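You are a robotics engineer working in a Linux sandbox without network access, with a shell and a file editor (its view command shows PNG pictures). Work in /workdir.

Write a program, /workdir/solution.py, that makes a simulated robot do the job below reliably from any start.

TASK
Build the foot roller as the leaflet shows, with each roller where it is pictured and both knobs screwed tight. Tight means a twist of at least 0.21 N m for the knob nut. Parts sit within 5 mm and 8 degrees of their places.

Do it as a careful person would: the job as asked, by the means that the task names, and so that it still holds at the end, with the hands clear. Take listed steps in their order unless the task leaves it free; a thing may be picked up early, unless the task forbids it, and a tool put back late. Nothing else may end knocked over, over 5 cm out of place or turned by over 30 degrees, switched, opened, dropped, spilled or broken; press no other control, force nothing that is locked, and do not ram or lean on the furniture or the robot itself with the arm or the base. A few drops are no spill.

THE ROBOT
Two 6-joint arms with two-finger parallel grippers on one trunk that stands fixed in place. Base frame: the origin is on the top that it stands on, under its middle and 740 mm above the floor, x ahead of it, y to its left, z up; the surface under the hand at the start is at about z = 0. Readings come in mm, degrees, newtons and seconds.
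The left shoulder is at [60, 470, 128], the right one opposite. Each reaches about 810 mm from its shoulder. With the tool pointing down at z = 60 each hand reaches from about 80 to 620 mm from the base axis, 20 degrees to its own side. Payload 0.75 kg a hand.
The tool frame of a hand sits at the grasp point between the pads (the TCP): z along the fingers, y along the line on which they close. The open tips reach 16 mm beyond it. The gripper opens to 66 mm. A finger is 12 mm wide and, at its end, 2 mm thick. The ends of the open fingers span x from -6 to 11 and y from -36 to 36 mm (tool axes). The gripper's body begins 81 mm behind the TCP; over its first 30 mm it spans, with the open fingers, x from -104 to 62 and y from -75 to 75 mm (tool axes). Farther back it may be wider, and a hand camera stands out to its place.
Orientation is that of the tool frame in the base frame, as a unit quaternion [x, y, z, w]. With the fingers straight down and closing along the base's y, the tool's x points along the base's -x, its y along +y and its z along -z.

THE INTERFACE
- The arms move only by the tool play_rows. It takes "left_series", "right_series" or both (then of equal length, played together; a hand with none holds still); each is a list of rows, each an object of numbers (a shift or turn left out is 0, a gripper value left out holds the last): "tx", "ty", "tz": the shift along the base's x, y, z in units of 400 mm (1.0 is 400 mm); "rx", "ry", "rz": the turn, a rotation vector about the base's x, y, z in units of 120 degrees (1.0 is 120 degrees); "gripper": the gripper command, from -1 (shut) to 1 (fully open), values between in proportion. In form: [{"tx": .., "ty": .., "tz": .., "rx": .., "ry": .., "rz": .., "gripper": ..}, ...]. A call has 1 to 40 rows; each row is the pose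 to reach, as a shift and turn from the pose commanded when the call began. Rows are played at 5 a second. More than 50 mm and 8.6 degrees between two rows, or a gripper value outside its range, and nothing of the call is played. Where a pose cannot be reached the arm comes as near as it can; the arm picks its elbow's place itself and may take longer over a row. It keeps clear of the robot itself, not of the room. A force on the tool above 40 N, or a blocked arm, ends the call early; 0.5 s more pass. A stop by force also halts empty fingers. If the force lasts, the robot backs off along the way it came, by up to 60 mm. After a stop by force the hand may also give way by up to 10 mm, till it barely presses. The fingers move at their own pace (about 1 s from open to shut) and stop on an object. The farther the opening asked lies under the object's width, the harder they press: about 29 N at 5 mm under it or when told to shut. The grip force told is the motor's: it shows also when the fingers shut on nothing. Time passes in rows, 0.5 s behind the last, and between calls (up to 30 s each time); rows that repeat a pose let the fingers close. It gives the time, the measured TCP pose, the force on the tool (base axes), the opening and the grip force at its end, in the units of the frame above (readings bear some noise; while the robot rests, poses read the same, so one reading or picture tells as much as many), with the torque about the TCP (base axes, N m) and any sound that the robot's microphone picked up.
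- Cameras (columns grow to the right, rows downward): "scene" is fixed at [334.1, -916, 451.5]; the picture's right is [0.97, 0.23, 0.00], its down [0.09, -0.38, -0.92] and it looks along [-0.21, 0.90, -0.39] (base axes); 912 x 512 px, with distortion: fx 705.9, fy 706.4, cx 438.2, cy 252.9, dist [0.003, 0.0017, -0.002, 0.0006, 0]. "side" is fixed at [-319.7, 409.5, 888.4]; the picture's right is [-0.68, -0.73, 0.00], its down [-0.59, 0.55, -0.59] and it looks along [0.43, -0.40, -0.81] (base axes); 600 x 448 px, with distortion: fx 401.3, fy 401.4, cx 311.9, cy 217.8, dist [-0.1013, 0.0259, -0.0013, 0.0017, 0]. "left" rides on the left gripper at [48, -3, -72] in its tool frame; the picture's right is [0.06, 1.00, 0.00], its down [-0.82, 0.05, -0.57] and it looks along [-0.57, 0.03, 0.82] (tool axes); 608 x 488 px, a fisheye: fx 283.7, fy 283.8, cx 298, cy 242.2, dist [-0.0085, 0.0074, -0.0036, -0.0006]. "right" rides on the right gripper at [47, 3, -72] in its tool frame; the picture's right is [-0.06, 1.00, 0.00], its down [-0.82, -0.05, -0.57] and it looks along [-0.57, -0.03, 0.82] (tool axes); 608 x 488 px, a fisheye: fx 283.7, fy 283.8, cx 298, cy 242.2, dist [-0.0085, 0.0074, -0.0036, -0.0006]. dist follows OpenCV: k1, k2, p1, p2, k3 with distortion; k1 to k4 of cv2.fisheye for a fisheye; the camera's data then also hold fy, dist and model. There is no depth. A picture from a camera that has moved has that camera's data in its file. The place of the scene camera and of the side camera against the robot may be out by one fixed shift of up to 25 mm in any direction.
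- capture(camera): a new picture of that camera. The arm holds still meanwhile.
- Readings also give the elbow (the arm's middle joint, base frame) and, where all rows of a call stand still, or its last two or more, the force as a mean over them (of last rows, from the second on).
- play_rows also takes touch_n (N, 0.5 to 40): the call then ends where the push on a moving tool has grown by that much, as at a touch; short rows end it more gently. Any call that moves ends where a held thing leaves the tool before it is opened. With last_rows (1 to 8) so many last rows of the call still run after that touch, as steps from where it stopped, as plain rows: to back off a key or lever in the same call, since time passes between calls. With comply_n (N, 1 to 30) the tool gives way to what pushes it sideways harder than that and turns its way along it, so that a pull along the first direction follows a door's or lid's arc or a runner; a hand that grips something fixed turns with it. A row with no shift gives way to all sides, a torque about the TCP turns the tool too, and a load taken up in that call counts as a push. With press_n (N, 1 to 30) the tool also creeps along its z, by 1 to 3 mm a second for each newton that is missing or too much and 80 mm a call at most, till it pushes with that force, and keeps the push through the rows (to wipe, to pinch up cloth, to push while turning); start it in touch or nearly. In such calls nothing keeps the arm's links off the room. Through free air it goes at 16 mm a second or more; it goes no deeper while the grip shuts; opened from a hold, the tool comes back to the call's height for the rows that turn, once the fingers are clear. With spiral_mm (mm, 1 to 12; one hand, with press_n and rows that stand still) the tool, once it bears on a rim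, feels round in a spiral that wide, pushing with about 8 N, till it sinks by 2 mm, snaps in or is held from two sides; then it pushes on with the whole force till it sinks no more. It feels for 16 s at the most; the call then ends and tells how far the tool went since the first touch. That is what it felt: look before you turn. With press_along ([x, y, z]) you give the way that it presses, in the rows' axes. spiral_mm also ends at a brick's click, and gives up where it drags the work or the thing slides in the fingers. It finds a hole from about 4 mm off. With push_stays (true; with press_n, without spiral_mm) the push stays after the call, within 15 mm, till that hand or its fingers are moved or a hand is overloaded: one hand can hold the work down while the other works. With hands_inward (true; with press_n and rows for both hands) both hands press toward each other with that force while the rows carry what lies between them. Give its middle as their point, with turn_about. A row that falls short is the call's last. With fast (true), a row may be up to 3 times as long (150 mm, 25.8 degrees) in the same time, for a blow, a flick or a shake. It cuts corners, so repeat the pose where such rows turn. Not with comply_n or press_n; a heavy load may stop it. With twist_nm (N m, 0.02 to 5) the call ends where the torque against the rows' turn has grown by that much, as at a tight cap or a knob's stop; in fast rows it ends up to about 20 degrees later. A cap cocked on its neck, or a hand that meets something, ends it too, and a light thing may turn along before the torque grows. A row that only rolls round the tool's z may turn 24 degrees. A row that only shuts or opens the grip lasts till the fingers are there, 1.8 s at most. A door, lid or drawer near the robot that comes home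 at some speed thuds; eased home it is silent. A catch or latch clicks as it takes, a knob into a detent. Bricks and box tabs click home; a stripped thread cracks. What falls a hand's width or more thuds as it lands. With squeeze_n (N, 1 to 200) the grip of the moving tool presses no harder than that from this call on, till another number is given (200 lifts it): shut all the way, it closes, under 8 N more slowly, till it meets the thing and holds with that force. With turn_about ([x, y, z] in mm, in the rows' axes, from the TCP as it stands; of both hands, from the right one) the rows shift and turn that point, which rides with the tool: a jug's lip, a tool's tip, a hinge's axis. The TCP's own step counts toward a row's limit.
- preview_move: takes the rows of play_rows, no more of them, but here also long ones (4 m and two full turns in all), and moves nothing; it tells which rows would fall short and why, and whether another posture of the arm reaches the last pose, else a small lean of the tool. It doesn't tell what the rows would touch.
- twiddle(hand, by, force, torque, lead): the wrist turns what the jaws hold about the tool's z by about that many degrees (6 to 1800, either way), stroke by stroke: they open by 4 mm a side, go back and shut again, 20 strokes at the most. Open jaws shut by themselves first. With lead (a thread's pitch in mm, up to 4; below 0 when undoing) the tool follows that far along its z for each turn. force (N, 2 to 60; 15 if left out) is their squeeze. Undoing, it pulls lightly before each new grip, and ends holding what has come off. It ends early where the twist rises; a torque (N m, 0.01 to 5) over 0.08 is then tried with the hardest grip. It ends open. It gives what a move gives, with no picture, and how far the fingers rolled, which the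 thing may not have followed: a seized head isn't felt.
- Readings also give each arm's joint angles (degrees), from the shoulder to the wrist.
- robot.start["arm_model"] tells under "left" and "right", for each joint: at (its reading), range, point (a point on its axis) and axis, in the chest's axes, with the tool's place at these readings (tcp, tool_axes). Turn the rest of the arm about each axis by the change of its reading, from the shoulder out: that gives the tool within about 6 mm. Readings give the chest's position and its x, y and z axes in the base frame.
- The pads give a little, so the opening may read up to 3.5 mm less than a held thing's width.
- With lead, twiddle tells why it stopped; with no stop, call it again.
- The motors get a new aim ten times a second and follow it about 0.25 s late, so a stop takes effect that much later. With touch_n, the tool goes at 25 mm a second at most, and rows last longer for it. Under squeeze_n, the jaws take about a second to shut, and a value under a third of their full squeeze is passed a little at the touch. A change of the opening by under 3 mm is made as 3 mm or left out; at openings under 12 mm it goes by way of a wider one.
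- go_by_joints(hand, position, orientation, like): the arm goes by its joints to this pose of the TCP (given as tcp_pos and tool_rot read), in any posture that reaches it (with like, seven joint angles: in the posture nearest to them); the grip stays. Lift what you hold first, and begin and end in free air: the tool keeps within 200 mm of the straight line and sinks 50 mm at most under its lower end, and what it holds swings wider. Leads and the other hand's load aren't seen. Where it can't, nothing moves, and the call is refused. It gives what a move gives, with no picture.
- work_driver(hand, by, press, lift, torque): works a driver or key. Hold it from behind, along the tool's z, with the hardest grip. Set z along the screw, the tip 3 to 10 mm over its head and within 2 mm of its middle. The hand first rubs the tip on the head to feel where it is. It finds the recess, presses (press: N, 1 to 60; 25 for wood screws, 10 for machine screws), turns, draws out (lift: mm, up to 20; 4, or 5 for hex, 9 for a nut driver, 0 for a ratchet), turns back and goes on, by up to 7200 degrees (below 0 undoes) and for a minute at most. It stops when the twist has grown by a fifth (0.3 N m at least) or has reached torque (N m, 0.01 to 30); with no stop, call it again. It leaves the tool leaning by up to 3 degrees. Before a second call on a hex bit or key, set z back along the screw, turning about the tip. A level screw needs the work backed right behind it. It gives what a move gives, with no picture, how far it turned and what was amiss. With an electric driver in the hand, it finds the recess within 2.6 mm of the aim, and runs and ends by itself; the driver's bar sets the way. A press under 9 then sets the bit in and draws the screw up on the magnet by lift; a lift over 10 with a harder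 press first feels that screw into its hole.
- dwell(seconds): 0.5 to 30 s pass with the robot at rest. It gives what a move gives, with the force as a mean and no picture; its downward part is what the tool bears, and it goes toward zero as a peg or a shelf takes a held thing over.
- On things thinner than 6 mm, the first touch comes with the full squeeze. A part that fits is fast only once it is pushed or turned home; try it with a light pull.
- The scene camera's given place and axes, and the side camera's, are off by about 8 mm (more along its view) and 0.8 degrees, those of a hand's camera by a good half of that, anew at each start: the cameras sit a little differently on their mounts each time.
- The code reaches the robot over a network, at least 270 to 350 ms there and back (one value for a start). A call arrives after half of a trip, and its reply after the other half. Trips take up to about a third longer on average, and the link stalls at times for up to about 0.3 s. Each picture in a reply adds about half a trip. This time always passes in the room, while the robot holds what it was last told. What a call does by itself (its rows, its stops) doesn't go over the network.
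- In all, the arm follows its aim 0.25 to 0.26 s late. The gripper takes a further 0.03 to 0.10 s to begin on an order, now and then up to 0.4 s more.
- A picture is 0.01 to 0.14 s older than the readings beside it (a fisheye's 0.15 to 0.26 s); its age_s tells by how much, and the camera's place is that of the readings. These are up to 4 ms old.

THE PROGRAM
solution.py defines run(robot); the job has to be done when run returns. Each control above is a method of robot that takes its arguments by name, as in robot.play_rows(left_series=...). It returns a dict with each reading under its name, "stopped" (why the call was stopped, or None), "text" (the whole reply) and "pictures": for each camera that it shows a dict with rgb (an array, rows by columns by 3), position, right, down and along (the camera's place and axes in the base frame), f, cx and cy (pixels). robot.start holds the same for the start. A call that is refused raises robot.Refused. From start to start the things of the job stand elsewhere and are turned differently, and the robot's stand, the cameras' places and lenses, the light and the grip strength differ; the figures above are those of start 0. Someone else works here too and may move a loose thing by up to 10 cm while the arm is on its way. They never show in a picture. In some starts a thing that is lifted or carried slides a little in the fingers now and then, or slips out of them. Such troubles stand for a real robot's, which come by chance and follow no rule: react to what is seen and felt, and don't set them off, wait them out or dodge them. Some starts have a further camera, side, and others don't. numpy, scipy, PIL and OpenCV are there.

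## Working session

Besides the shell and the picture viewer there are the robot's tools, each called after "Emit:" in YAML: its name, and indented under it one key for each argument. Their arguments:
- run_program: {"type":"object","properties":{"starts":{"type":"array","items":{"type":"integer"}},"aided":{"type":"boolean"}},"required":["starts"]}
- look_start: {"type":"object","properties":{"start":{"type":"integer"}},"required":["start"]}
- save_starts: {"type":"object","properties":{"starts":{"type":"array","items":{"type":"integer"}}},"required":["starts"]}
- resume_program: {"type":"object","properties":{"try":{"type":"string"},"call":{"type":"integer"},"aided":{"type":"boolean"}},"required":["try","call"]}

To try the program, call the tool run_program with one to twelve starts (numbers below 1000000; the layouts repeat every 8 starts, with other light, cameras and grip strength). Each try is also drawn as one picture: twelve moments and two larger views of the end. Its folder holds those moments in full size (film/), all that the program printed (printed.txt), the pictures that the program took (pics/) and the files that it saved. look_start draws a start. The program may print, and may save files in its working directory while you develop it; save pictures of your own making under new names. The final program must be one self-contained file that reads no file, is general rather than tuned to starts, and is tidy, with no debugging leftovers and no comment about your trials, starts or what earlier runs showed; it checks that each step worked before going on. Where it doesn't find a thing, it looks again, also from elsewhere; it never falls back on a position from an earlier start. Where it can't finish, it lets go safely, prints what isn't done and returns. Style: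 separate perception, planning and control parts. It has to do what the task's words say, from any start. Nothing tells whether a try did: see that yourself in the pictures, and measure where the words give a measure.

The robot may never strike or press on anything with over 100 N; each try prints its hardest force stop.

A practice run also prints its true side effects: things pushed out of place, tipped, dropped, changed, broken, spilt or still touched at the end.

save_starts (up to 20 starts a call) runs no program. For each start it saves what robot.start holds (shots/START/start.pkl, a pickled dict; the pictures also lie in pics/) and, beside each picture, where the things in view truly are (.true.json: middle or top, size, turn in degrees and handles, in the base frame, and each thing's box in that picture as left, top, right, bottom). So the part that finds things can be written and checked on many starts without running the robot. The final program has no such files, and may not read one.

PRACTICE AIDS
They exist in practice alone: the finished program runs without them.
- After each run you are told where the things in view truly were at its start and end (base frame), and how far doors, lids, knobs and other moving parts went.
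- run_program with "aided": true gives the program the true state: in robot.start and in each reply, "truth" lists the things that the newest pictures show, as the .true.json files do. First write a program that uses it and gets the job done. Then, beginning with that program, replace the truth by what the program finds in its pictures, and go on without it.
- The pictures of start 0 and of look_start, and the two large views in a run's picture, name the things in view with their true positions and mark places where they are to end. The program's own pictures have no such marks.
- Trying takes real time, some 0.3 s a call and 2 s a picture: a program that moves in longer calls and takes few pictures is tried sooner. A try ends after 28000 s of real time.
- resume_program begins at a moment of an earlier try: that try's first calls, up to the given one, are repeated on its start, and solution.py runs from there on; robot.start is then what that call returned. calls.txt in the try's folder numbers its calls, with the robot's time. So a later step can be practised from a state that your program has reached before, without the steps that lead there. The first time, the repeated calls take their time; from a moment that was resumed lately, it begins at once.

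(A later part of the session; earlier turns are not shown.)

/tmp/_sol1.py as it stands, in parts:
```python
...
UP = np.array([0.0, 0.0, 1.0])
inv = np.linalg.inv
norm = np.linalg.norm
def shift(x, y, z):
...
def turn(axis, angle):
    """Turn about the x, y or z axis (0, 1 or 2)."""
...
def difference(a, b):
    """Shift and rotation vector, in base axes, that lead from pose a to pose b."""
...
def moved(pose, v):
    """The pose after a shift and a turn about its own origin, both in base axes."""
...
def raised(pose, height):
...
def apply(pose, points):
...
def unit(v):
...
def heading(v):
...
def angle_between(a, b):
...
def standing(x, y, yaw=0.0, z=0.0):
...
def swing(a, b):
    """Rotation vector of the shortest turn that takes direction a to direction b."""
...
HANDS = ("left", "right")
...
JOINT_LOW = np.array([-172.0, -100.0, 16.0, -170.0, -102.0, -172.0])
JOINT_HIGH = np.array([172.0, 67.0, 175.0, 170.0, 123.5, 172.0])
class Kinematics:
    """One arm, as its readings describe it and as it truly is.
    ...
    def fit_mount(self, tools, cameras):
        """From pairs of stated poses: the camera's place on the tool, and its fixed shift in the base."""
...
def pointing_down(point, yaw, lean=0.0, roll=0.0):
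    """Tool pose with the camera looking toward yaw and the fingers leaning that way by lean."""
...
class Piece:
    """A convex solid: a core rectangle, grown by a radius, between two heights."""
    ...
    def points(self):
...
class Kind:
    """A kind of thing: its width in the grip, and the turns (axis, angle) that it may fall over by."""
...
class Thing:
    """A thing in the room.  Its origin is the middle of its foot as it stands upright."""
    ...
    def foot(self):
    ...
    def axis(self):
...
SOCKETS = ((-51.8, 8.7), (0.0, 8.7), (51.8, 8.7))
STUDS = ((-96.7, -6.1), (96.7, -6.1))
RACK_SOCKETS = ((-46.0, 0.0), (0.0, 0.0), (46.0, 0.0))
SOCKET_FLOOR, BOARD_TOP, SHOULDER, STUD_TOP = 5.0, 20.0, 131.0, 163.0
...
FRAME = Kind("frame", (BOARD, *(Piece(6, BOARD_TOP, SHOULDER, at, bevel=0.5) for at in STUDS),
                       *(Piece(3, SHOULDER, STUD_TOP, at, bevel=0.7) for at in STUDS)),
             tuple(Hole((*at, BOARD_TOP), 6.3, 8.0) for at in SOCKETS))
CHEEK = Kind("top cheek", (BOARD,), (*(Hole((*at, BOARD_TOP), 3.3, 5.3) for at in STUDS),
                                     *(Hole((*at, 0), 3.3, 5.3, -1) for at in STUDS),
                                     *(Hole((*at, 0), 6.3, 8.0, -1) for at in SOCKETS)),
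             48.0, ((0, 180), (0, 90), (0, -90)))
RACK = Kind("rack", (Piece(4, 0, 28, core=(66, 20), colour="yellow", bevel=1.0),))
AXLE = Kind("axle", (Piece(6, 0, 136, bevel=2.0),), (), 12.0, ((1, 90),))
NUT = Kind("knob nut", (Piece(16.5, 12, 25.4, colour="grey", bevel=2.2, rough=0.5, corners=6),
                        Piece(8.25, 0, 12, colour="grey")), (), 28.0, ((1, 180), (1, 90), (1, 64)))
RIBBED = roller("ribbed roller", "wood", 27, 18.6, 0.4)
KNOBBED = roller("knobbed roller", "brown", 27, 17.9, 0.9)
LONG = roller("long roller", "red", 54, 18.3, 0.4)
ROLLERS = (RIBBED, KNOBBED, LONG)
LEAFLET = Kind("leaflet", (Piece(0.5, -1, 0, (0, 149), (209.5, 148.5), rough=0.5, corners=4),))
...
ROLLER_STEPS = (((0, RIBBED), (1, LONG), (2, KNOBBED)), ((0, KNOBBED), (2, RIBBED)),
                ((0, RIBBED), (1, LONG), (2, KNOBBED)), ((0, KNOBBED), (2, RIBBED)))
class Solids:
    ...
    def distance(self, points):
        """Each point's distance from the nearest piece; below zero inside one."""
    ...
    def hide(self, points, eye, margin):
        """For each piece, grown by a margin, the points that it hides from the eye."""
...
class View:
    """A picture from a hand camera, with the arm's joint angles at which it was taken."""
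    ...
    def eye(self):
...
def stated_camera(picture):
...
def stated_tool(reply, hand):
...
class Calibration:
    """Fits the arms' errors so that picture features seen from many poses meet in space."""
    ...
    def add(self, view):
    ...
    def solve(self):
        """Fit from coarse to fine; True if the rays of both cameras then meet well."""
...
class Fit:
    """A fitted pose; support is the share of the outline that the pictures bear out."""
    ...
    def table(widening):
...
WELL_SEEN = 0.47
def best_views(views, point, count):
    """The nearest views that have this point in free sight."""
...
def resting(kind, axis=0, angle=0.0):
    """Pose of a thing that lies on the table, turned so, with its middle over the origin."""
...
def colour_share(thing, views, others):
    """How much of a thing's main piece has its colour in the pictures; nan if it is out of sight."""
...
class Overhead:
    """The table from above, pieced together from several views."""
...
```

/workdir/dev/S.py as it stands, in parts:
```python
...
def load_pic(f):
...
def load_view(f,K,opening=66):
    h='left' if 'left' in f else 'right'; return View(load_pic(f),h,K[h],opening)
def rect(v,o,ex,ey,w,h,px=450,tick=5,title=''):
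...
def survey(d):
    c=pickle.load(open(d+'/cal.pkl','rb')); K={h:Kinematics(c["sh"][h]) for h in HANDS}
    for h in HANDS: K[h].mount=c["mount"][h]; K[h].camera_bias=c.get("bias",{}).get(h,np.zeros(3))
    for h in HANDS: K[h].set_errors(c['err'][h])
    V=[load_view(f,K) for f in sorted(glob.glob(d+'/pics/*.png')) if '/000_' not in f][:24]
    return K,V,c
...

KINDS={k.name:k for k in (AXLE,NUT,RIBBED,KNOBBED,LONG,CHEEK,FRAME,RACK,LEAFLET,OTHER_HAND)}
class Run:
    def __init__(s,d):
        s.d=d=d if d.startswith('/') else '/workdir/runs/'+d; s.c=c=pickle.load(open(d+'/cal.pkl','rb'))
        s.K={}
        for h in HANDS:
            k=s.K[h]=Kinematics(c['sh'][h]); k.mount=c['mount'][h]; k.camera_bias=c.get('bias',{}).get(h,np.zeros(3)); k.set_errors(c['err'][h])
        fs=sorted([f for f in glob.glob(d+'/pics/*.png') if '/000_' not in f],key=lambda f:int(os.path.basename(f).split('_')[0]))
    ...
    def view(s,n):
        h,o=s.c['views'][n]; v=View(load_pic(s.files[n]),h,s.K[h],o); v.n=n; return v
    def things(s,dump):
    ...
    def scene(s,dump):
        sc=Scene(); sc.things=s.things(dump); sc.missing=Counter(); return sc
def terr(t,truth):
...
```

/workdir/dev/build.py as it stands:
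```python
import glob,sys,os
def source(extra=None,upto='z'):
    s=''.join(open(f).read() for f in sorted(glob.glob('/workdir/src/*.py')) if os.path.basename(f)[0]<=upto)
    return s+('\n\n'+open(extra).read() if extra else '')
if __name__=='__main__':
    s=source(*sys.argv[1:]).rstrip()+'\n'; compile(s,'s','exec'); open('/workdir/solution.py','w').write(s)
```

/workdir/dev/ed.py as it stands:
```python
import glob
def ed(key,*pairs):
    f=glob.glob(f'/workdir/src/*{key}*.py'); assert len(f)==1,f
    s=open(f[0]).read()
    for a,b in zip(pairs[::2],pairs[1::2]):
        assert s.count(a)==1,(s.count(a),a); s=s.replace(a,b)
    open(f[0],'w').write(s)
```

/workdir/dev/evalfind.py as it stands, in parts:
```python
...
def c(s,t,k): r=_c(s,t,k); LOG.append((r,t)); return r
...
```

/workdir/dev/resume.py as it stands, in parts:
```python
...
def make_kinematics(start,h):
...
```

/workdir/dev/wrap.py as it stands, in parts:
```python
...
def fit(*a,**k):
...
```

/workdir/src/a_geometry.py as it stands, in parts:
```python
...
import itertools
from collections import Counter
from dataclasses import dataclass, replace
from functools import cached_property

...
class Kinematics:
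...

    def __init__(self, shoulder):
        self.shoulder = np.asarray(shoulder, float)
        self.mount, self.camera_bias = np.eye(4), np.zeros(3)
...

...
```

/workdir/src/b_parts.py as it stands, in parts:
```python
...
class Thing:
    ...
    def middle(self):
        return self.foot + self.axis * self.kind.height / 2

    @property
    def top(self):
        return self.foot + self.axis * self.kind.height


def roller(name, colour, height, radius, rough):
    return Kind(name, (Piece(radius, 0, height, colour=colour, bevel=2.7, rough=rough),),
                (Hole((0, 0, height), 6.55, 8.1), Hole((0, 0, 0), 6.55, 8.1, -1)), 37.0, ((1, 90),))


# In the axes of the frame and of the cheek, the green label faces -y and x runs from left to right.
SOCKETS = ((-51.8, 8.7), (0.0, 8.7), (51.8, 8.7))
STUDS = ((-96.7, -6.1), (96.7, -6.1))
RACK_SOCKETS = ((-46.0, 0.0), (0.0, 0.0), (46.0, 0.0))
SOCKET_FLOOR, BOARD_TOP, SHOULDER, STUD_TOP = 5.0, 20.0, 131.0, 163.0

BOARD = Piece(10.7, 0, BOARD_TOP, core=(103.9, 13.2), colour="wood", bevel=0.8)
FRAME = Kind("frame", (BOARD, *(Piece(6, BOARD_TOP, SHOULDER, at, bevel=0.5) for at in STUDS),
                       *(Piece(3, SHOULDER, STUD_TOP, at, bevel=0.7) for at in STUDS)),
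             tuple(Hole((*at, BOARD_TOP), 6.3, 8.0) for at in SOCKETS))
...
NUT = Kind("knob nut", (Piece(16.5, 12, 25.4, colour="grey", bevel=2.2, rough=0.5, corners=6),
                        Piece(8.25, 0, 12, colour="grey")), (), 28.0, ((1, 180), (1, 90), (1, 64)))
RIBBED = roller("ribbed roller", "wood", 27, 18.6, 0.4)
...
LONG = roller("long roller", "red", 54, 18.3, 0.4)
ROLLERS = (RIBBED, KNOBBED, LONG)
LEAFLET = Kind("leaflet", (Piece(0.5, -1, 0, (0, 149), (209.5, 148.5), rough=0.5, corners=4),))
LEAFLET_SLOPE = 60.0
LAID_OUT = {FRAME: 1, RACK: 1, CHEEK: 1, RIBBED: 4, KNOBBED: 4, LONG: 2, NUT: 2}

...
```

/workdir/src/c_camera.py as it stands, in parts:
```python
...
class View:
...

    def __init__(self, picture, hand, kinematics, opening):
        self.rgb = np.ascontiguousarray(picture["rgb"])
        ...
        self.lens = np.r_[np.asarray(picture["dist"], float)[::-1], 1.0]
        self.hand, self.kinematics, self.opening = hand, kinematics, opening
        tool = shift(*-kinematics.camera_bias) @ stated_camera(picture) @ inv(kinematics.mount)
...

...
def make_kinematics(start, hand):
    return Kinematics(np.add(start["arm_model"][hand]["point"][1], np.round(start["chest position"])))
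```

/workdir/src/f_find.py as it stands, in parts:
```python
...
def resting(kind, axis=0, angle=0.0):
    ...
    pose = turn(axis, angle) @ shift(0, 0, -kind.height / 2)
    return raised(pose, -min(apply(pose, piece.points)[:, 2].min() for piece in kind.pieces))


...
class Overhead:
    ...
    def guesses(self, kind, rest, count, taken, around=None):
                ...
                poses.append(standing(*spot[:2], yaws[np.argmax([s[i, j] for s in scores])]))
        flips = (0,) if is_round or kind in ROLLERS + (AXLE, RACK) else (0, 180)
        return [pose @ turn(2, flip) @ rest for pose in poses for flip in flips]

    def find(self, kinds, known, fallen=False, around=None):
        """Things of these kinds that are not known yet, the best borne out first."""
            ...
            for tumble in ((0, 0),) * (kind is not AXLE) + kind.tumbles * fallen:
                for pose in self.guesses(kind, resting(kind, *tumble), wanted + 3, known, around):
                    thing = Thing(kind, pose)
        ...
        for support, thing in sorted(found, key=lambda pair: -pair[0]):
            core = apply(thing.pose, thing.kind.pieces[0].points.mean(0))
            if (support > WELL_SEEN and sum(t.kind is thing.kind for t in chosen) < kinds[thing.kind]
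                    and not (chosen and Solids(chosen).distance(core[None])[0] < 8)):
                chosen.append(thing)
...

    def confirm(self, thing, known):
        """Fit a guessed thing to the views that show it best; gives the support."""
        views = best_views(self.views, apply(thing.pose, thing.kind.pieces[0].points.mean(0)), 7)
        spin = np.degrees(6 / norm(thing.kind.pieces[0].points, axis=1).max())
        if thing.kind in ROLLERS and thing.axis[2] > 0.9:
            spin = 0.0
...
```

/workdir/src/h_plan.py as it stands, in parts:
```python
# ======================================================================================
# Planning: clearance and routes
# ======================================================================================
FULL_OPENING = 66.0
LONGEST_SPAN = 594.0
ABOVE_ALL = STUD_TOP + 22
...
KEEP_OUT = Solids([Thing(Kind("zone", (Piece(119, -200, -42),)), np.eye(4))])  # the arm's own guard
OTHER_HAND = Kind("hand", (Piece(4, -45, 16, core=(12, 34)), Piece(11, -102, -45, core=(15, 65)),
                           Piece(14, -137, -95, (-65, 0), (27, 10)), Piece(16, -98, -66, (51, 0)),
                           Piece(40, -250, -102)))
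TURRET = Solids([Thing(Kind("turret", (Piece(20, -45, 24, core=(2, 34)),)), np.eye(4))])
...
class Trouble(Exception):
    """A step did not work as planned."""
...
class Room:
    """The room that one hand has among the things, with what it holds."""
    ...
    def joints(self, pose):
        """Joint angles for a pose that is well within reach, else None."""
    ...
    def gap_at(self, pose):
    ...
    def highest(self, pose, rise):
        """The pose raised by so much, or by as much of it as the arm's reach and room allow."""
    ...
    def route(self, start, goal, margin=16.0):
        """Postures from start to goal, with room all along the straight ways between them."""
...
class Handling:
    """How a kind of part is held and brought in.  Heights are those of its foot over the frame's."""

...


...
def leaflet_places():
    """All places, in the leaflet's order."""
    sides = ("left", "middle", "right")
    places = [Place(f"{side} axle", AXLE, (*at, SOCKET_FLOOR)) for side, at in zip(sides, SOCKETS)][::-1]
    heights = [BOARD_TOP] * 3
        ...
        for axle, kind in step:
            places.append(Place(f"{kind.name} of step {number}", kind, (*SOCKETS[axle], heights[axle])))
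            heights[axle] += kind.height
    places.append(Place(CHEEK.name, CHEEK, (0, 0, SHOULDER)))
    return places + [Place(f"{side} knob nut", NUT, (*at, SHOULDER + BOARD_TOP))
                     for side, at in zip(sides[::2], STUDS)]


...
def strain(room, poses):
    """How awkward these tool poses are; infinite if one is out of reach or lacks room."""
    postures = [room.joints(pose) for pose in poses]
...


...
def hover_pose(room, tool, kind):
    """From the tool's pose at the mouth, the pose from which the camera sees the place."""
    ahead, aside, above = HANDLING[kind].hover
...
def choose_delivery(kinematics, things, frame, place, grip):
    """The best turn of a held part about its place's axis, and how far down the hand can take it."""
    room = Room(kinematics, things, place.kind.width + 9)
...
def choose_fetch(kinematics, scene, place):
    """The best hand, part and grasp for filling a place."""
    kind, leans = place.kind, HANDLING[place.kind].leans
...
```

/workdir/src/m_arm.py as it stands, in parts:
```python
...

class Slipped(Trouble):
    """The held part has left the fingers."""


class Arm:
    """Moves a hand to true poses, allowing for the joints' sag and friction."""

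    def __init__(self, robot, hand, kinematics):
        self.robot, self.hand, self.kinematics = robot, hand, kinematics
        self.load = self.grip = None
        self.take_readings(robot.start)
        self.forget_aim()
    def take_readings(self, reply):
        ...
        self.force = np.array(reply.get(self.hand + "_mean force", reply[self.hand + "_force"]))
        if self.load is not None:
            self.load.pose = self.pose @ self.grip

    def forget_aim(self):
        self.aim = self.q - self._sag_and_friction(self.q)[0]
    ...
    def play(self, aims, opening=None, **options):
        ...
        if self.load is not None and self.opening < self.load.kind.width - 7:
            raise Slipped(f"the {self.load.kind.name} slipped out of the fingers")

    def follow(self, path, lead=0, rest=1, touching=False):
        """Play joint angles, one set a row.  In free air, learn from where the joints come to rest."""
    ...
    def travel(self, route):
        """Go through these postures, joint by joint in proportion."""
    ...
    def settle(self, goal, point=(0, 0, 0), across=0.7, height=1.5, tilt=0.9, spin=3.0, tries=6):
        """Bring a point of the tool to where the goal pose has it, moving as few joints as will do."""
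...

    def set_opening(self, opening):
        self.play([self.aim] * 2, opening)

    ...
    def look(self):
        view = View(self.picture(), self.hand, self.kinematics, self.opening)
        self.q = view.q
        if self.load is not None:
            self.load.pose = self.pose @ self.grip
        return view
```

```bash
cd /workdir/dev; cp -r ../src ../src_016; cat > ../src/g_scene.py <<'E'
# ======================================================================================
# Perception: keeping track of the things
# ======================================================================================


class Scene:
    """What is known of the things on the table, on the frame and in the hand."""

    def __init__(self):
        self.things = []
        self.laid_out = None  # outline of the part of the table on which the kit was found
        self.mishaps = []     # tool poses at which a step has failed

    def all_of(self, kind):
        return [thing for thing in self.things if thing.kind is kind]

    def beside(self, thing):
        return [other for other in self.things if other is not thing]

    def unused(self, kind):
        return [thing for thing in self.all_of(kind) if thing.carrier is not self.frame]

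    @property
    def frame(self):
        return self.all_of(FRAME)[0]

    @property
    def missing(self):
        return Counter(KIT) - Counter(thing.kind for thing in self.things)

    def move(self, thing, pose):
        change = pose @ inv(thing.pose)
        for other in self.things:
            if thing in (other, other.carrier):
                other.pose = change @ other.pose

    def take_stock(self, views):
        """Find what is missing; after the first time, also what has fallen over."""
        overhead, first = Overhead(views), not self.things
        if first:
            self.things += overhead.find({LEAFLET: 1}, self.things)
        self.things += overhead.find(self.missing & Counter([FRAME]), self.things)
        self.things += overhead.find(self.missing - Counter({FRAME: 1, AXLE: 3}), self.things, not first)
        for rack, at in itertools.product(self.all_of(RACK), RACK_SOCKETS):
            if self.missing[AXLE]:
                self.find_on(rack, AXLE, (*at, SOCKET_FLOOR), views)
        self.things += overhead.find(self.missing & Counter({AXLE: 3}), self.things, not first)
        spots = np.float32([thing.foot[:2] for thing in self.things if thing.kind in KIT])
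        if first and len(spots):
            self.laid_out = cv2.convexHull(spots)

    def find_on(self, stand, kind, foot, views):
        """Take note of a part at this place on the frame or the rack, if a new one is seen there."""
        thing = Thing(kind, stand.pose @ shift(*foot), stand)
        if any(norm(other.foot - thing.foot) < 15 for other in self.all_of(kind)):
            return None
        if not self.track_seated(thing, best_views(views, thing.top, 5)):
            return None
        self.things.append(thing)
        return thing

    def review(self, views):
        """Strike off the loose things whose places are seen to be empty, and find what is missing."""
        for thing in list(self.things):
            near = [v for v in best_views(views, thing.middle, 5) if norm(v.eye - thing.foot) < 1.6 * v.eye[2]]
            if thing.carrier or thing.kind not in KIT or not near:
                continue
            if thing.kind in STANDS:
                result = self.fit_whole(thing, near, (2, 2, 0.5, 0, 0, 1))
                if result.count > 80 and result.support < WELL_SEEN:
                    self.relocate(thing, views)
            elif colour_share(thing, near, self.things) < 0.45 and not self.track(thing, near):
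                self.things.remove(thing)
        if self.missing:
            self.take_stock(views)

    def fit_whole(self, stand, views, spread):
        """Fit a thing together with what it carries."""
        pieces, others = list(stand.kind.pieces), []
        for thing in self.beside(stand):
            if thing.carrier is stand and thing.kind is not NUT:
                x, y, z = apply(inv(stand.pose), thing.top) - (0, 0, thing.kind.height)
                pieces += [replace(piece, centre=(x, y), low=piece.low + z, high=piece.high + z,
                                   rough=piece.rough + 0.4) for piece in thing.kind.pieces]
            else:
                others.append(thing)
        return fit(Thing(replace(stand.kind, pieces=tuple(pieces)), stand.pose), views, spread, others)

    def track(self, thing, views, play=2.5):
        """Measure a thing on the table anew, near its known place; False if it is not seen there."""
        size = norm(thing.kind.pieces[0].points, axis=1).max()
        spin = 0.0 if thing.kind in ROUND and thing.upright else np.degrees(play / size)
        covered = any(other.carrier is thing and other.kind in ROLLERS for other in self.things)
        result = self.fit_whole(thing, views, (play, play, 0.0 if covered else 0.5, 0, 0, spin))
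        if thing.kind in STANDS:
            seen = result.count >= 20 and result.support > WELL_SEEN - 0.05 * (result.count > 80)
        else:
            seen = self._borne_out(thing, result, views, WELL_SEEN)
        if seen:
            self.move(thing, result.pose)
        return seen

    def _borne_out(self, thing, result, views, support):
        share = colour_share(replace(thing, pose=result.pose), views, self.beside(thing))
        return result.count >= 15 and result.support > support and not share < 0.2

    def relocate(self, stand, views):
        """Find the frame or the rack again after it was moved, with all that it carries."""
        known = [thing for thing in self.things if stand not in (thing, thing.carrier)]
        start, best = stand.pose, Fit(stand.pose, WELL_SEEN)
        guesses = Overhead(views).guesses(stand.kind, resting(stand.kind), 6, known, (stand.foot, 160))
        for pose in [start] + [raised(guess, start[2, 3]) for guess in guesses]:
            self.move(stand, pose if pose[:3, 0] @ start[:3, 0] > 0 else pose @ turn(2, 180))
            for play in (8, 4, 2):
                result = self.fit_whole(stand, best_views(views, stand.foot, 6), (play, play, 0, 0, 0, play / 2))
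                self.move(stand, result.pose)
            if result.count > 80 and result.support > best.support:
                best = result
        self.move(stand, best.pose)
        return best.count > 0

    def track_seated(self, thing, views, support=WELL_SEEN):
        """See whether a part sits on its stand; measure how an axle leans and how a nut stands."""
        others = self.beside(thing)
        if thing.kind is AXLE:
            pivot = thing.foot + thing.axis * 8
            upright = standing(*pivot[:2], heading(thing.pose[:3, 0]), pivot[2] - 8)
            result = fit(replace(thing, pose=upright), views, (0.2, 0.2, 0.2, 1.2, 1.2, 0), others, shift(*pivot))
        elif thing.kind is NUT:
            result = max((fit(replace(thing, pose=raised(thing.pose, -drop) @ turn(2, spin)), views,
                              (2, 2, 2, 0, 0, 8), others) for spin in (0, 20, -20) for drop in (0, 5)),
                         key=lambda rival: rival.evidence)
        else:
            result = fit(thing, views, (0.8, 0.8, 0.8, 0, 0, 0.3), others)
        seen = self._borne_out(thing, result, views, support)
        if seen and thing.kind in (AXLE, NUT):
            thing.pose = result.pose
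        return seen

    def track_held(self, thing, view):
        """Measure how a thing sits in the fingers; it may have slid down or swung between them."""
        pivot = standing(*view.tool[:2, 3], heading(view.tool[:3, 1]) - 90, view.tool[2, 3])
        others = self.beside(thing)

        def attempt(pose):
            return fit(replace(thing, pose=pose), [view], (1.2, 0.7, 2.5, 0.7, 1.5, 0.7), others, pivot)

        best = attempt(thing.pose)
        slides = min(thing.crown - pivot[2, 3], 25) + np.arange(-min(thing.kind.height, 35), 15, 7)
        for swings in ((0,), (-10, 10), (-20, 20, -35, 35)):
            tries = [attempt(pivot @ turn(1, angle) @ shift(0, 0, -slide) @ inv(pivot) @ thing.pose)
                     for slide in slides for angle in swings]
            rival = attempt(max(tries + [best], key=lambda result: result.evidence).pose)
            if rival.evidence > best.evidence + 2:
                best = rival
            if best.support > 0.55:
                break
        if best.support > 0.42:
            thing.pose = best.pose
        return best.support > 0.42


E
python3 - <<'E'
from ed import ed
ed('b_parts','''        return self.foot + self.axis * self.kind.height


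def roller''','''        return self.foot + self.axis * self.kind.height

    @property
    def core(self):
        """The middle of its main piece."""
        return apply(self.pose, self.kind.pieces[0].points.mean(0))

    @property
    def heights(self):
        return np.concatenate([apply(self.pose, piece.points)[:, 2] for piece in self.kind.pieces])

    @property
    def crown(self):
        return self.heights.max()

    @property
    def upright(self):
        return self.axis[2] > 0.95


def roller''',
'ROLLERS = (RIBBED, KNOBBED, LONG)\n','ROLLERS = (RIBBED, KNOBBED, LONG)\nROUND = (*ROLLERS, AXLE)  # alike from all sides and either way up\nSTANDS = (FRAME, RACK)\n',
'LAID_OUT = {FRAME: 1, RACK: 1, CHEEK: 1,','KIT = {FRAME: 1, RACK: 1, CHEEK: 1, AXLE: 3,',
'(), 28.0, ((1, 180)','(), 30.0, ((1, 180)',
'SOCKET_FLOOR, BOARD_TOP, SHOULDER, STUD_TOP = 5.0, 20.0, 131.0, 163.0\n','SOCKET_FLOOR, BOARD_TOP, SHOULDER, STUD_TOP = 5.0, 20.0, 131.0, 163.0\nTHREAD_START, CHEEK_TOP = 157.0, SHOULDER + BOARD_TOP\n')
ed('f_find','''    return raised(pose, -min(apply(pose, piece.points)[:, 2].min() for piece in kind.pieces))''','''    return raised(pose, -Thing(kind, pose).heights.min())''',
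'kind in ROLLERS + (AXLE, RACK)','kind in (*ROUND, RACK)',
'def find(self, kinds, known, fallen=False, around=None):','def find(self, kinds, known, fallen=False):',
'wanted + 3, known, around):','wanted + 3, known):',
'''            core = apply(thing.pose, thing.kind.pieces[0].points.mean(0))
''','','distance(core[None])','distance(thing.core[None])',
'best_views(self.views, apply(thing.pose, thing.kind.pieces[0].points.mean(0)), 7)','best_views(self.views, thing.core, 7)',
'if thing.kind in ROLLERS and thing.axis[2] > 0.9:','if thing.kind in ROUND and thing.upright:')
s=open('../src/h_plan.py').read()
s=s.replace('OTHER_HAND = Kind("hand", (Piece(4, -45, 16, core=(12, 34)), Piece(11, -102, -45, core=(15, 65)),\n                           Piece(14, -137, -95, (-65, 0), (27, 10)), Piece(16, -98, -66, (51, 0)),\n                           Piece(40, -250, -102)))',
'GRIPPER = Kind("gripper", (Piece(4, -45, 16, core=(12, 34)), Piece(11, -102, -45, core=(15, 65)),\n                           Piece(14, -137, -95, (-65, 0), (27, 10)), Piece(16, -98, -66, (51, 0)),\n                           Piece(40, -250, -102)))')
i=s.index('# ======================================================================================\n# Planning: how to take')
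open('../src/h_plan.py','w').write(s[:i])
E
cat > ../src/i_choose.py <<'E'
# ======================================================================================
# Planning: how to take a part and how to bring it to its place
# ======================================================================================


@dataclass(frozen=True)
class Handling:
    """How a kind of part is held and brought in.  Heights are those of its foot over the frame's."""

    hold: float      # height of the TCP over the part's foot
    leans: tuple     # how far the fingers may lean against the part's axis, the best first
    opening: float
    mouth: float     # height at which the part meets what it goes into or onto
    hover: tuple     # where the camera sees past it: ahead, aside and above the mouth


ROLLER_LEANS = (12, 0, 22, 32, -15)
HANDLING = {AXLE: Handling(112, (15, 5, 25, 35, -8), 34, BOARD_TOP, (0, 0, 45)),
            RIBBED: Handling(21, ROLLER_LEANS, 54, SOCKET_FLOOR + AXLE.height, (26, 0, 42)),
            KNOBBED: Handling(21, ROLLER_LEANS, 54, SOCKET_FLOOR + AXLE.height, (26, 0, 42)),
            LONG: Handling(44, ROLLER_LEANS, 54, SOCKET_FLOOR + AXLE.height, (26, 0, 42)),
            CHEEK: Handling(20, (0, 10, 20, 30), FULL_OPENING, STUD_TOP, (30, 85, 35)),
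            NUT: Handling(21, (5, 15, 25, -10), 46, STUD_TOP, (22, 0, 18))}
YAWS = np.arange(0.0, 360.0, 15.0)
GRIP_SPINS = {CHEEK: (0.0,), NUT: np.arange(0.0, 360.0, 60.0)}
STROKE = 120.0


@dataclass
class Place:
    """Where a part is to be set, in the frame's axes, and the part once it has been seen there."""

    name: str
    kind: Kind
    foot: tuple
    part: Thing = None
    done: bool = False

    def pose(self, frame, height, spin=0.0):
        return frame.pose @ standing(*self.foot[:2], spin, height)


def leaflet_places():
    """All places, in the leaflet's order."""
    sides = ("left", "middle", "right")
    places = [Place(f"{side} axle", AXLE, (*at, SOCKET_FLOOR)) for side, at in zip(sides, SOCKETS)][::-1]
    heights = [BOARD_TOP] * 3
    for number, step in enumerate(ROLLER_STEPS, 3):
        for axle, kind in step:
            places.append(Place(f"{kind.name} of step {number}", kind, (*SOCKETS[axle], heights[axle])))
            heights[axle] += kind.height
    places.append(Place(CHEEK.name, CHEEK, (0, 0, SHOULDER)))
    return places + [Place(f"{side} knob nut", NUT, (*at, THREAD_START)) for side, at in zip(sides[::2], STUDS)]


@dataclass
class Choice:
    """A pose of the tool for doing something, and how awkward it is."""

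    cost: float = np.inf
    pose: np.ndarray = None


@dataclass
class Grasp(Choice):
    hand: str = None
    thing: Thing = None
    grip: np.ndarray = None   # the thing's pose in the tool's axes
    opening: float = 0.0
    entry: np.ndarray = None  # shift with which the hand comes down and goes up


@dataclass
class Delivery(Choice):
    spin: float = 0.0
    height: float = 0.0       # at which the part is let go


def cheapest(choices):
    return min(choices, key=lambda choice: choice.cost, default=Choice())


def strain(room, poses):
    """How awkward these tool poses are; infinite if one is out of reach or lacks room."""
    postures = [room.joints(pose) for pose in poses]
    if any(q is None for q in postures) or np.abs(np.diff(postures, axis=0)).max(initial=0) > 90:
        return np.inf
    gap, span = min(room.gap(q) for q in postures), max(room.span(q) for q in postures)
    if gap < 1.5:
        return np.inf
    return (max(11 - gap, 0) / 3) ** 2 + (max(span - 530, 0) / 35) ** 2 + (np.mean(postures, 0)[5] / 110) ** 2


def distrust(scene, pose):
    """The added cost of a tool pose like one that has failed before."""
    return 5.0 * sum(norm(difference(pose, mishap)) < 28 for mishap in scene.mishaps)


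def upright_grips(kind):
    """Ways to hold an upright part: the cost, and its pose in the tool's axes."""
    handling = HANDLING[kind]
    for lean, spin in itertools.product(handling.leans, {CHEEK: (0, 180), NUT: (30,)}.get(kind, (0,))):
        yield ((lean - handling.leans[0]) / 12) ** 2, inv(pointing_down((0, 0, handling.hold), spin, lean))


def choose_grasp(kinematics, scene, thing, grip, pose=None):
    """The best way to come by this grip: at the given pose, else from any side of an upright thing."""
    poses = [thing.pose @ turn(2, spin) @ inv(grip) for spin in GRIP_SPINS.get(thing.kind, YAWS)]
    wide, outward = HANDLING[thing.kind].opening, (thing.middle - kinematics.shoulder) * (1, 1, 0)
    choices = []
    for opening, setback in itertools.product((wide, wide - 7), (0, 10, 20) if norm(outward) < 160 else (0,)):
        room, entry = Room(kinematics, scene.beside(thing), opening), shift(*setback * unit(outward))
        for tool in poses if pose is None else [pose]:
            lift = np.clip(225 - tool[2, 3], 40, 90)
            cost = strain(room, [entry @ raised(tool, lift * share) for share in (0, 0.22, 0.55, 1)])
            cost += (wide - opening) / 4 + (setback / 6) ** 2 + distrust(scene, tool)
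            choices.append(Grasp(cost, tool, kinematics.hand, thing, grip, opening, entry))
        if cheapest(choices).cost < 2:
            break
    return cheapest(choices)


def hover_pose(room, tool, kind):
    """From the tool's pose at the mouth, the pose from which the camera sees the place."""
    ahead, aside, above = HANDLING[kind].hover
    across = unit(tool[:3, 1] * (1, 1, 0))
    poses = [shift(*(ahead * np.cross(across, UP) + side * aside * across + above * UP)) @ tool
             for side in ((-1, 1) if aside else (0,))]
    return min(poses, key=lambda pose: strain(room, [pose])) if aside else poses[0]


def choose_delivery(kinematics, scene, place, grip, load=None):
    """The best turn of a held part about its place's axis, and how far down the hand can take it."""
    room = Room(kinematics, scene.beside(load), place.kind.width + 9)
    mouth, seat = HANDLING[place.kind].mouth, place.foot[2]
    entrance = place.pose(scene.frame, mouth + 8)[None, :3, 3]
    choices = []
    for spin in (0.0,) if place.kind is CHEEK else YAWS:
        tool = place.pose(scene.frame, mouth, spin) @ inv(grip)
        lowest = mouth - 24 if place.kind in ROLLERS else seat
        hover = hover_pose(room, tool, place.kind)
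        cost = strain(room, [raised(tool, lowest - mouth), tool, hover]) + distrust(scene, tool)
        cost += sum(2 * room.solids.hide(entrance, (pose @ kinematics.true_mount)[:3, 3], 6).any()
                    for pose in (tool, hover))
        while cost < np.inf and lowest > seat + 2 and room.gap_at(raised(tool, lowest - 8 - mouth)) > 8:
            lowest = max(lowest - 8, seat + 2)
        choices.append(Delivery(cost + (lowest - seat) / 25, tool, spin, lowest))
    return cheapest(choices)


def choose_fetch(arms, scene, place):
    """The best hand, part and grasp for filling a place."""
    best = Choice()
    for (cost, grip), kinematics in itertools.product(upright_grips(place.kind), arms):
        parts = [thing for thing in scene.unused(place.kind)
                 if thing.upright and norm(thing.foot - kinematics.shoulder) < 720]
        if cost > best.cost or not parts:
            continue
        cost += choose_delivery(kinematics, scene, place, grip).cost
        for thing in parts:
            if cost < best.cost - 0.2:
                grasp = choose_grasp(kinematics, scene, thing, grip)
                best = cheapest([best, replace(grasp, cost=cost + grasp.cost)])
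    return best


def choose_tightening(arms, scene, place):
    """A grasp on the cheek's far end, and one for the other hand from which it can turn the nut."""
    cheek, nut, end = scene.all_of(CHEEK)[0], place.part, -np.sign(place.foot[0])
    nut_grip = inv(pointing_down((0, 0, HANDLING[NUT].hold), 30))
    pairs = []
    for helper, worker in itertools.permutations(arms):
        for along, lean in itertools.product((80, 95), (35, 45, 25)):
            steady = choose_grasp(helper, scene, cheek, inv(pointing_down((end * along, 0, 16), 90 + 90 * end, lean)))
            room = Room(worker, [*scene.beside(nut), Thing(GRIPPER, steady.pose)], HANDLING[NUT].opening)
            for spin in GRIP_SPINS[NUT] if steady.cost < np.inf else ():
                tool = nut.pose @ turn(2, spin) @ inv(nut_grip)
                sweep = [raised(tool, 5) @ turn(2, angle) for angle in np.linspace(0, STROKE + 10, 6)]
                cost = strain(room, [raised(tool, 36)] + sweep) + distrust(scene, tool)
                cost += steady.cost + ((lean - 38) / 10) ** 2 + (along - 80) / 15
                pairs.append((steady, Grasp(cost, tool, worker.hand, nut, nut_grip, HANDLING[NUT].opening, np.eye(4))))
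    return min(pairs, key=lambda pair: pair[1].cost, default=(Choice(), Choice()))


# ======================================================================================
# Planning: standing a fallen part up, or passing one on by way of the table
# ======================================================================================


def set_down_pose(kind, grip):
    """The tool's pose that has a held part on the table: upright if the grip allows, else on its side."""
    lean = heading(-grip[(2, 0), 2])
    tool = pointing_down((0, 0, 0), 0, lean if abs(lean) < 58 else lean - 90 * np.sign(lean))
    if abs(lean) < 58:
        tool = moved(tool, np.r_[0, 0, 0, swing((tool @ grip)[:3, 2], UP)])
    part = Thing(kind, tool @ grip)
    return shift(*-part.core[:2], -part.heights.min()) @ tool


def tip_excess(tool):
    """How far the tool has to go back along its z for the fingertips to clear the table."""
    return (2.5 - apply(tool, [(-6, 0, 16), (6, 0, 16)])[:, 2].min()) / -tool[2, 2]


def righting_grasps(thing):
    """Ways to take a fallen part: the cost, the tool's pose and the grip.  Leaning fingers can tip it up."""
    if thing.kind is CHEEK:
        return
    stances = [thing.pose]
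    if thing.kind in ROUND:
        stances.append(thing.pose @ shift(0, 0, thing.kind.height) @ turn(0, 180))
    for stance in stances:
        tilt = angle_between(stance[:3, 2], UP)
        yaws = [heading(stance[:3, 2])] if tilt < 160 else heading(stance[:3, 1]) + GRIP_SPINS[NUT]
        half = min(tilt, 90) / 2
        for yaw, (cost, lean) in itertools.product(yaws, ((0, -half), (1, 7 - half), (25, tilt % 180 - 90))):
            tool = pointing_down(thing.core, yaw, np.clip(lean, -45, 0))
            back = max(tip_excess(tool), tip_excess(set_down_pose(thing.kind, inv(tool) @ stance)) + 1, 4)
            tool = tool @ shift(0, 0, -back)
            yield cost, tool, inv(tool) @ stance


def choose_put_down(kinematics, scene, load, grip, goal):
    """Where to set a held part on the table: with room around it, and not far from its goal."""
    others, pose = scene.beside(load), set_down_pose(load.kind, grip)
    room = Room(kinematics, others, HANDLING[load.kind].opening, load.kind, grip)
    empty = Room(kinematics, others, HANDLING[load.kind].opening)
    spots = np.array([(x, y, 10) for x in range(-200, 500, 30) for y in range(-480, 500, 30)
                      if cv2.pointPolygonTest(scene.laid_out, (x, y), True) > 15
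                      and 180 < norm(kinematics.shoulder[:2] - (x, y)) < 620]).reshape(-1, 3)
    gaps = room.solids.distance(spots)
    costs = (np.maximum(100 - gaps, 0) / 22) ** 2 + norm(spots[:, :2] - goal[:2], axis=1) / 50
    choices = []
    for k, yaw in itertools.product(np.argsort(costs)[:14], YAWS[::2]):
        tool = standing(*spots[k, :2], yaw) @ pose
        cost = costs[k] + strain(room, [raised(tool, 5), raised(tool, 50)]) + distrust(scene, tool)
        part = Thing(load.kind, tool @ grip)
        if cost < np.inf and not part.upright:
            cost += min((extra + strain(empty, [raised(again, 5), raised(again, 90)])
                         for extra, again, _ in righting_grasps(part)), default=0)
        choices.append(Choice(cost, tool))
    return cheapest(choices)


def choose_relay(arms, scene, place):
    """The best grasp on a part that has to be set down anew before it can go to its place."""
    choices = []
    for thing, kinematics in itertools.product(scene.unused(place.kind), arms):
        ways = [(cost, None, grip) for cost, grip in upright_grips(thing.kind)]
        for cost, tool, grip in ways if thing.upright else righting_grasps(thing):
            grasp = choose_grasp(kinematics, scene, thing, grip, tool)
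            if grasp.cost < np.inf:
                choices.append((replace(grasp, cost=cost + grasp.cost), kinematics))
    goal = place.pose(scene.frame, 0)[:3, 3]
    return next((grasp for grasp, kinematics in sorted(choices, key=lambda pair: pair[0].cost)
                 if choose_put_down(kinematics, scene, grasp.thing, grasp.grip, goal).cost < np.inf), Choice())


# ======================================================================================
# Planning: where to look from
# ======================================================================================

# Views of the table: distance and bearing from the shoulder, height, and the tool's yaw, lean and roll.
SURVEY = ((260, 10, 270, 40, -5, 0), (320, 35, 255, -50, 0, 10), (330, 55, 255, 100, 0, 0),
          (420, 58, 260, 60, 10, 0), (480, 72, 255, 10, 25, 0), (400, 80, 255, -50, 0, -5),
          (380, 66, 260, -110, 0, 0), (300, 92, 270, -45, 5, -10), (190, 100, 255, 30, -5, 10),
          (200, 62, 280, 0, -15, -8), (260, 70, 255, 0, 30, 0), (330, 62, 320, 0, 10, 0))
AT_REST = (260, 10, 275, 0, 0, 0)


def survey_pose(kinematics, distance, bearing, z, yaw, lean, roll):
    inward = -np.sign(kinematics.shoulder[1])
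    spot = kinematics.shoulder[:2] + distance * turn(2, inward * bearing)[:2, 0]
    return pointing_down((*spot, z), inward * (bearing + yaw), lean, inward * roll)


def side_views(room, frame, place):
    """Tool poses from which the camera sees a place from either side of the frame."""
    for side in (90, -90):
        poses = [(place.pose(frame, 230, side + aside) @ pointing_down((-110, 0, 0), 0), aside)
                 for aside in range(-60, 61, 20)]
        best = cheapest(Choice(strain(room, [pose]) + (aside / 40) ** 2, pose) for pose, aside in poses)
        if best.cost < np.inf:
            yield best.pose


E
cat > ../src/p_job.py <<'E'
# ======================================================================================
# Control: handling the parts
# ======================================================================================

CLEAR_HEIGHT = 215.0


class Hands:
    """Looks for parts, picks them up and puts them down, with one arm on the move at a time."""

    def __init__(self, robot):
        self.kinematics = [make_kinematics(robot.start, hand) for hand in HANDS]
        self.arm, self.other = (Arm(robot, kinematics) for kinematics in self.kinematics)
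        self.scene = Scene()

    def room(self, without=None):
        arm = self.arm
        things = [thing for thing in self.scene.things if thing not in (without, arm.load)]
        return Room(arm.kinematics, things, arm.opening, arm.load and arm.load.kind, arm.grip)

    def go(self, pose):
        room = self.room()
        goal = room.joints(pose)
        if goal is None:
            raise Trouble("a pose is out of reach")
        self.arm.travel(room.route(self.arm.q, goal))

    def rise(self, height, step=20.0):
        """Go straight up, as far as reach allows."""
        arm, room = self.arm, self.room()
        for way in np.arange(height, 2, -8):
            q = arm.kinematics.joints(raised(arm.pose, way))
            if q is not None and room.span(q) < LONGEST_SPAN + 5 and np.all((JOINT_LOW < q) & (q < JOINT_HIGH - 2)):
                arm.move(raised(arm.pose, way), step, lead=1)
                return

    def park(self):
        self.go(survey_pose(self.arm.kinematics, *AT_REST))

    def use(self, hand):
        """Change over to this hand; the other one gets out of the way unless it steadies the frame."""
        if self.arm.hand != hand:
            if not self.arm.steadying:
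                self.park()
            self.arm, self.other = self.other, self.arm
            self.scene.things = self.scene.beside(self.arm.body) + [self.other.body]

    def withdraw(self):
        """Lift the hands clear of the work; one that carries nothing opens first."""
        for arm in [self.arm] + [self.other] * self.other.steadying:
            self.use(arm.hand)
            if arm.load is None and arm.squeezing:
                arm.relax()
                arm.set_opening(min(arm.opening + 18, FULL_OPENING))
            arm.steadying = False
            self.rise(min(CLEAR_HEIGHT - arm.pose[2, 3], 40), 8)
            self.rise(ABOVE_ALL - arm.load.heights.min() if arm.load else CLEAR_HEIGHT - arm.pose[2, 3])

    @contextmanager
    def trying(self, pose):
        """If what follows fails, planning will prefer other tool poses to this one."""
        try:
            yield
        except Trouble:
            self.scene.mishaps.append(pose)
            raise

    def survey(self):
        """Picture the table from many sides, calibrate the arms from that and find the things."""
        arms, views = (self.arm, self.other), []
        calibration = Calibration({arm.hand: arm.kinematics for arm in arms})

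        def visit(arm, *spot):
            arm.travel([arm.q, arm.kinematics.joints(survey_pose(arm.kinematics, *spot))])

        for arm in arms:
            arm.travel([arm.q, arm.q - (0, max(285 - arm.pose[2, 3], 5) / 7, 0, 0, 0, 0)])
            visit(arm, *AT_REST)
        for variation in ((0, 0, 0, 0, 0, 0), (-20, -8, 15, 25, 4, 0), (10, -15, 5, -25, 8, 0)):
            for arm in arms:
                tools, pictures = [], []
                for spot in SURVEY:
                    visit(arm, *np.add(spot, variation))
                    tools.append(stated_tool(arm.reply, arm.hand))
                    pictures.append(arm.picture())
                visit(arm, *AT_REST)
                if not any(variation):
                    arm.kinematics.fit_mount(tools, [stated_camera(picture) for picture in pictures])
                for picture in pictures:
                    views.append(View(picture, arm.kinematics, arm.opening))
                    calibration.add(views[-1])
            if calibration.solve():
                self.scene = Scene()
                self.scene.take_stock(views[-2 * len(SURVEY):])
                self.scene.things.append(self.other.body)
                if not self.scene.missing:
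                    return
        if self.scene.missing[FRAME]:
            raise Trouble("the frame was not found")

    def search(self, near):
        """Look around a spot with the free hands, and on over the whole table while something is missing."""
        carrying = [arm.hand for arm in (self.arm, self.other) if arm.load]
        spots = [(kinematics.hand, number, survey_pose(kinematics, *spot)) for kinematics in self.kinematics
                 for number, spot in enumerate(SURVEY) if kinematics.hand not in carrying]
        spots.sort(key=lambda spot: norm(apply(spot[2], (-90, 0, 250)) - near * (1, 1, 0)))
        views = []
        for group in (spots[:5], spots[5:12], spots[12:]):
            for hand, _, pose in sorted(group, key=lambda spot: (spot[0] != self.arm.hand, spot[1])):
                self.use(hand)
                if self.arm.opening < FULL_OPENING - 4:
                    self.arm.set_opening(FULL_OPENING)
                self.go(pose)
                views.append(self.arm.look())
            self.scene.review(views)
            if not self.scene.missing:
                break
        for hand in carrying:
            self.use(hand)

    def sight(self, thing, first):
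        """Look at a thing that is to be gripped; it must still be about where it was."""
        scene, before, view = self.scene, thing.middle, self.arm.look()
        if first:
            scene.review([view])
        seen = thing in scene.things and scene.track(thing.carrier or thing, [view])
        if thing.carrier and thing.kind is not CHEEK:
            seen = scene.track_seated(thing, [view], 0.35)
        if not seen:
            if not (thing.carrier and thing.kind is CHEEK):
                scene.things = scene.beside(thing)
            raise Trouble(f"the {thing.kind.name} is not where it was")
        if norm(thing.middle - before) > 10:
            raise Trouble(f"the {thing.kind.name} has been moved")

    def close_on(self, grasp):
        """Bring the fingers around a thing, looking at it on the way, and shut them."""
        self.use(grasp.hand)
        arm, thing = self.arm, grasp.thing
        thing.pose = grasp.pose @ grasp.grip
        with self.trying(grasp.pose):
            arm.set_opening(grasp.opening)
            self.go(self.room(thing).highest(grasp.entry @ grasp.pose, max(200 - grasp.pose[2, 3], 80)))
            self.sight(thing, first=True)
            over = thing.crown + 30 - grasp.pose[2, 3] + NUT.height * (thing.kind is CHEEK)
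            arm.move(grasp.entry @ raised(thing.pose @ inv(grasp.grip), over), rest=2)
            self.sight(thing, first=False)
            pose = thing.pose @ inv(grasp.grip)
            arm.settle(grasp.entry @ raised(pose, over), across=1.6, height=5, tilt=1.2, spin=1.5, tries=3)
            arm.move(grasp.entry @ raised(pose, 1.5), 9, lead=1)
            if grasp.entry[:3, 3].any():
                arm.move(pose, 4, lead=1)
            arm.settle(pose, across=1.1, height=1.8 if thing.upright else 1.0, tilt=1.2, spin=1.5, tries=4)
            miss = apply(inv(arm.pose), pose[:3, 3])
            if norm(miss) < 7 + 0.4 * norm(grasp.entry[:3, 3]):
                arm.set_opening(0)
            if not arm.squeezing or abs(arm.opening - thing.kind.width) > 4.5:
                arm.set_opening(grasp.opening)
                raise Trouble(f"the {thing.kind.name} was not gripped")
        return shift(miss[0], 0, miss[2]) @ grasp.grip

    def pick(self, grasp):
        grip = self.close_on(grasp)
        arm, thing = self.arm, grasp.thing
        arm.load, arm.grip, thing.carrier = thing, grip, arm.body
        arm.move(grasp.entry @ raised(arm.pose, 32), 6, lead=1)
        self.rise((ABOVE_ALL if thing.upright else 70) - thing.heights.min())
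        self.check_grip(arm.look())

    def check_grip(self, view):
        self.scene.track_held(self.arm.load, view)
        self.arm.grip = inv(view.tool) @ self.arm.load.pose

    def release(self, margin=10.0):
        """Let go of the held part and lift the fingers off it."""
        arm, thing = self.arm, self.arm.load
        arm.relax()
        arm.load = thing.carrier = None
        arm.set_opening(thing.kind.width + margin)
        self.rise(max(thing.crown + 22 - arm.pose[2, 3], 15), 8)

    def put_down(self, goal):
        """Set the held part on a free spot of the table."""
        arm, thing = self.arm, self.arm.load
        choice = choose_put_down(arm.kinematics, self.scene, thing, arm.grip, goal)
        if choice.cost == np.inf:
            raise Trouble(f"there is no room to put the {thing.kind.name} down")
        spot = choice.pose @ inv(set_down_pose(thing.kind, arm.grip))
        self.scene.mishaps.append(choice.pose)
        self.go(raised(choice.pose, 45))
        self.check_grip(arm.look())
        pose = spot @ set_down_pose(thing.kind, arm.grip)
        arm.move(raised(pose, 9), 9)
        arm.settle(raised(pose, 7), across=4, height=3, tilt=0.5, tries=4)
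        arm.move(raised(pose, -0.5), 1.5, lead=1, touching=True)
        self.release(18)
        thing.pose = shift(*(thing.core - Thing(thing.kind, pose @ arm.grip).core)[:2], 0) @ pose @ arm.grip


# ======================================================================================
# Control: the assembly
# ======================================================================================

ATTEMPTS = 8
NUDGES = ((0, 0), (0, 0), (0, 2.5), (0, -2.5), (2.5, 0), (-2.5, 0))
MOST_STROKES = 30
TIGHT = 0.5  # N m as read; the joint's friction leaves about twice the 0.21 that is asked for


class Builder(Hands):
    """Fills the leaflet's places one by one."""

    def __init__(self, robot):
        super().__init__(robot)
        self.places = leaflet_places()

    def axle_of(self, place):
        return next(p.part for p in self.places if p.kind is AXLE and p.foot[:2] == place.foot[:2])

    def level(self, part):
        """Height of a part's foot over the frame's."""
        return part.foot[2] - self.scene.frame.foot[2]

    def spot(self, place):
        return place.pose(self.scene.frame, 0)[:3, 3]

    def target(self, place, spin, height, nudge=(0, 0)):
        """The tool's pose that has the held part in line with its place, at this height."""
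        pose = place.pose(self.scene.frame, height, spin)
        if place.kind in ROLLERS:
            axle = self.axle_of(place)
            pose[:3, 3] = axle.foot + axle.axis * (height - SOCKET_FLOOR)
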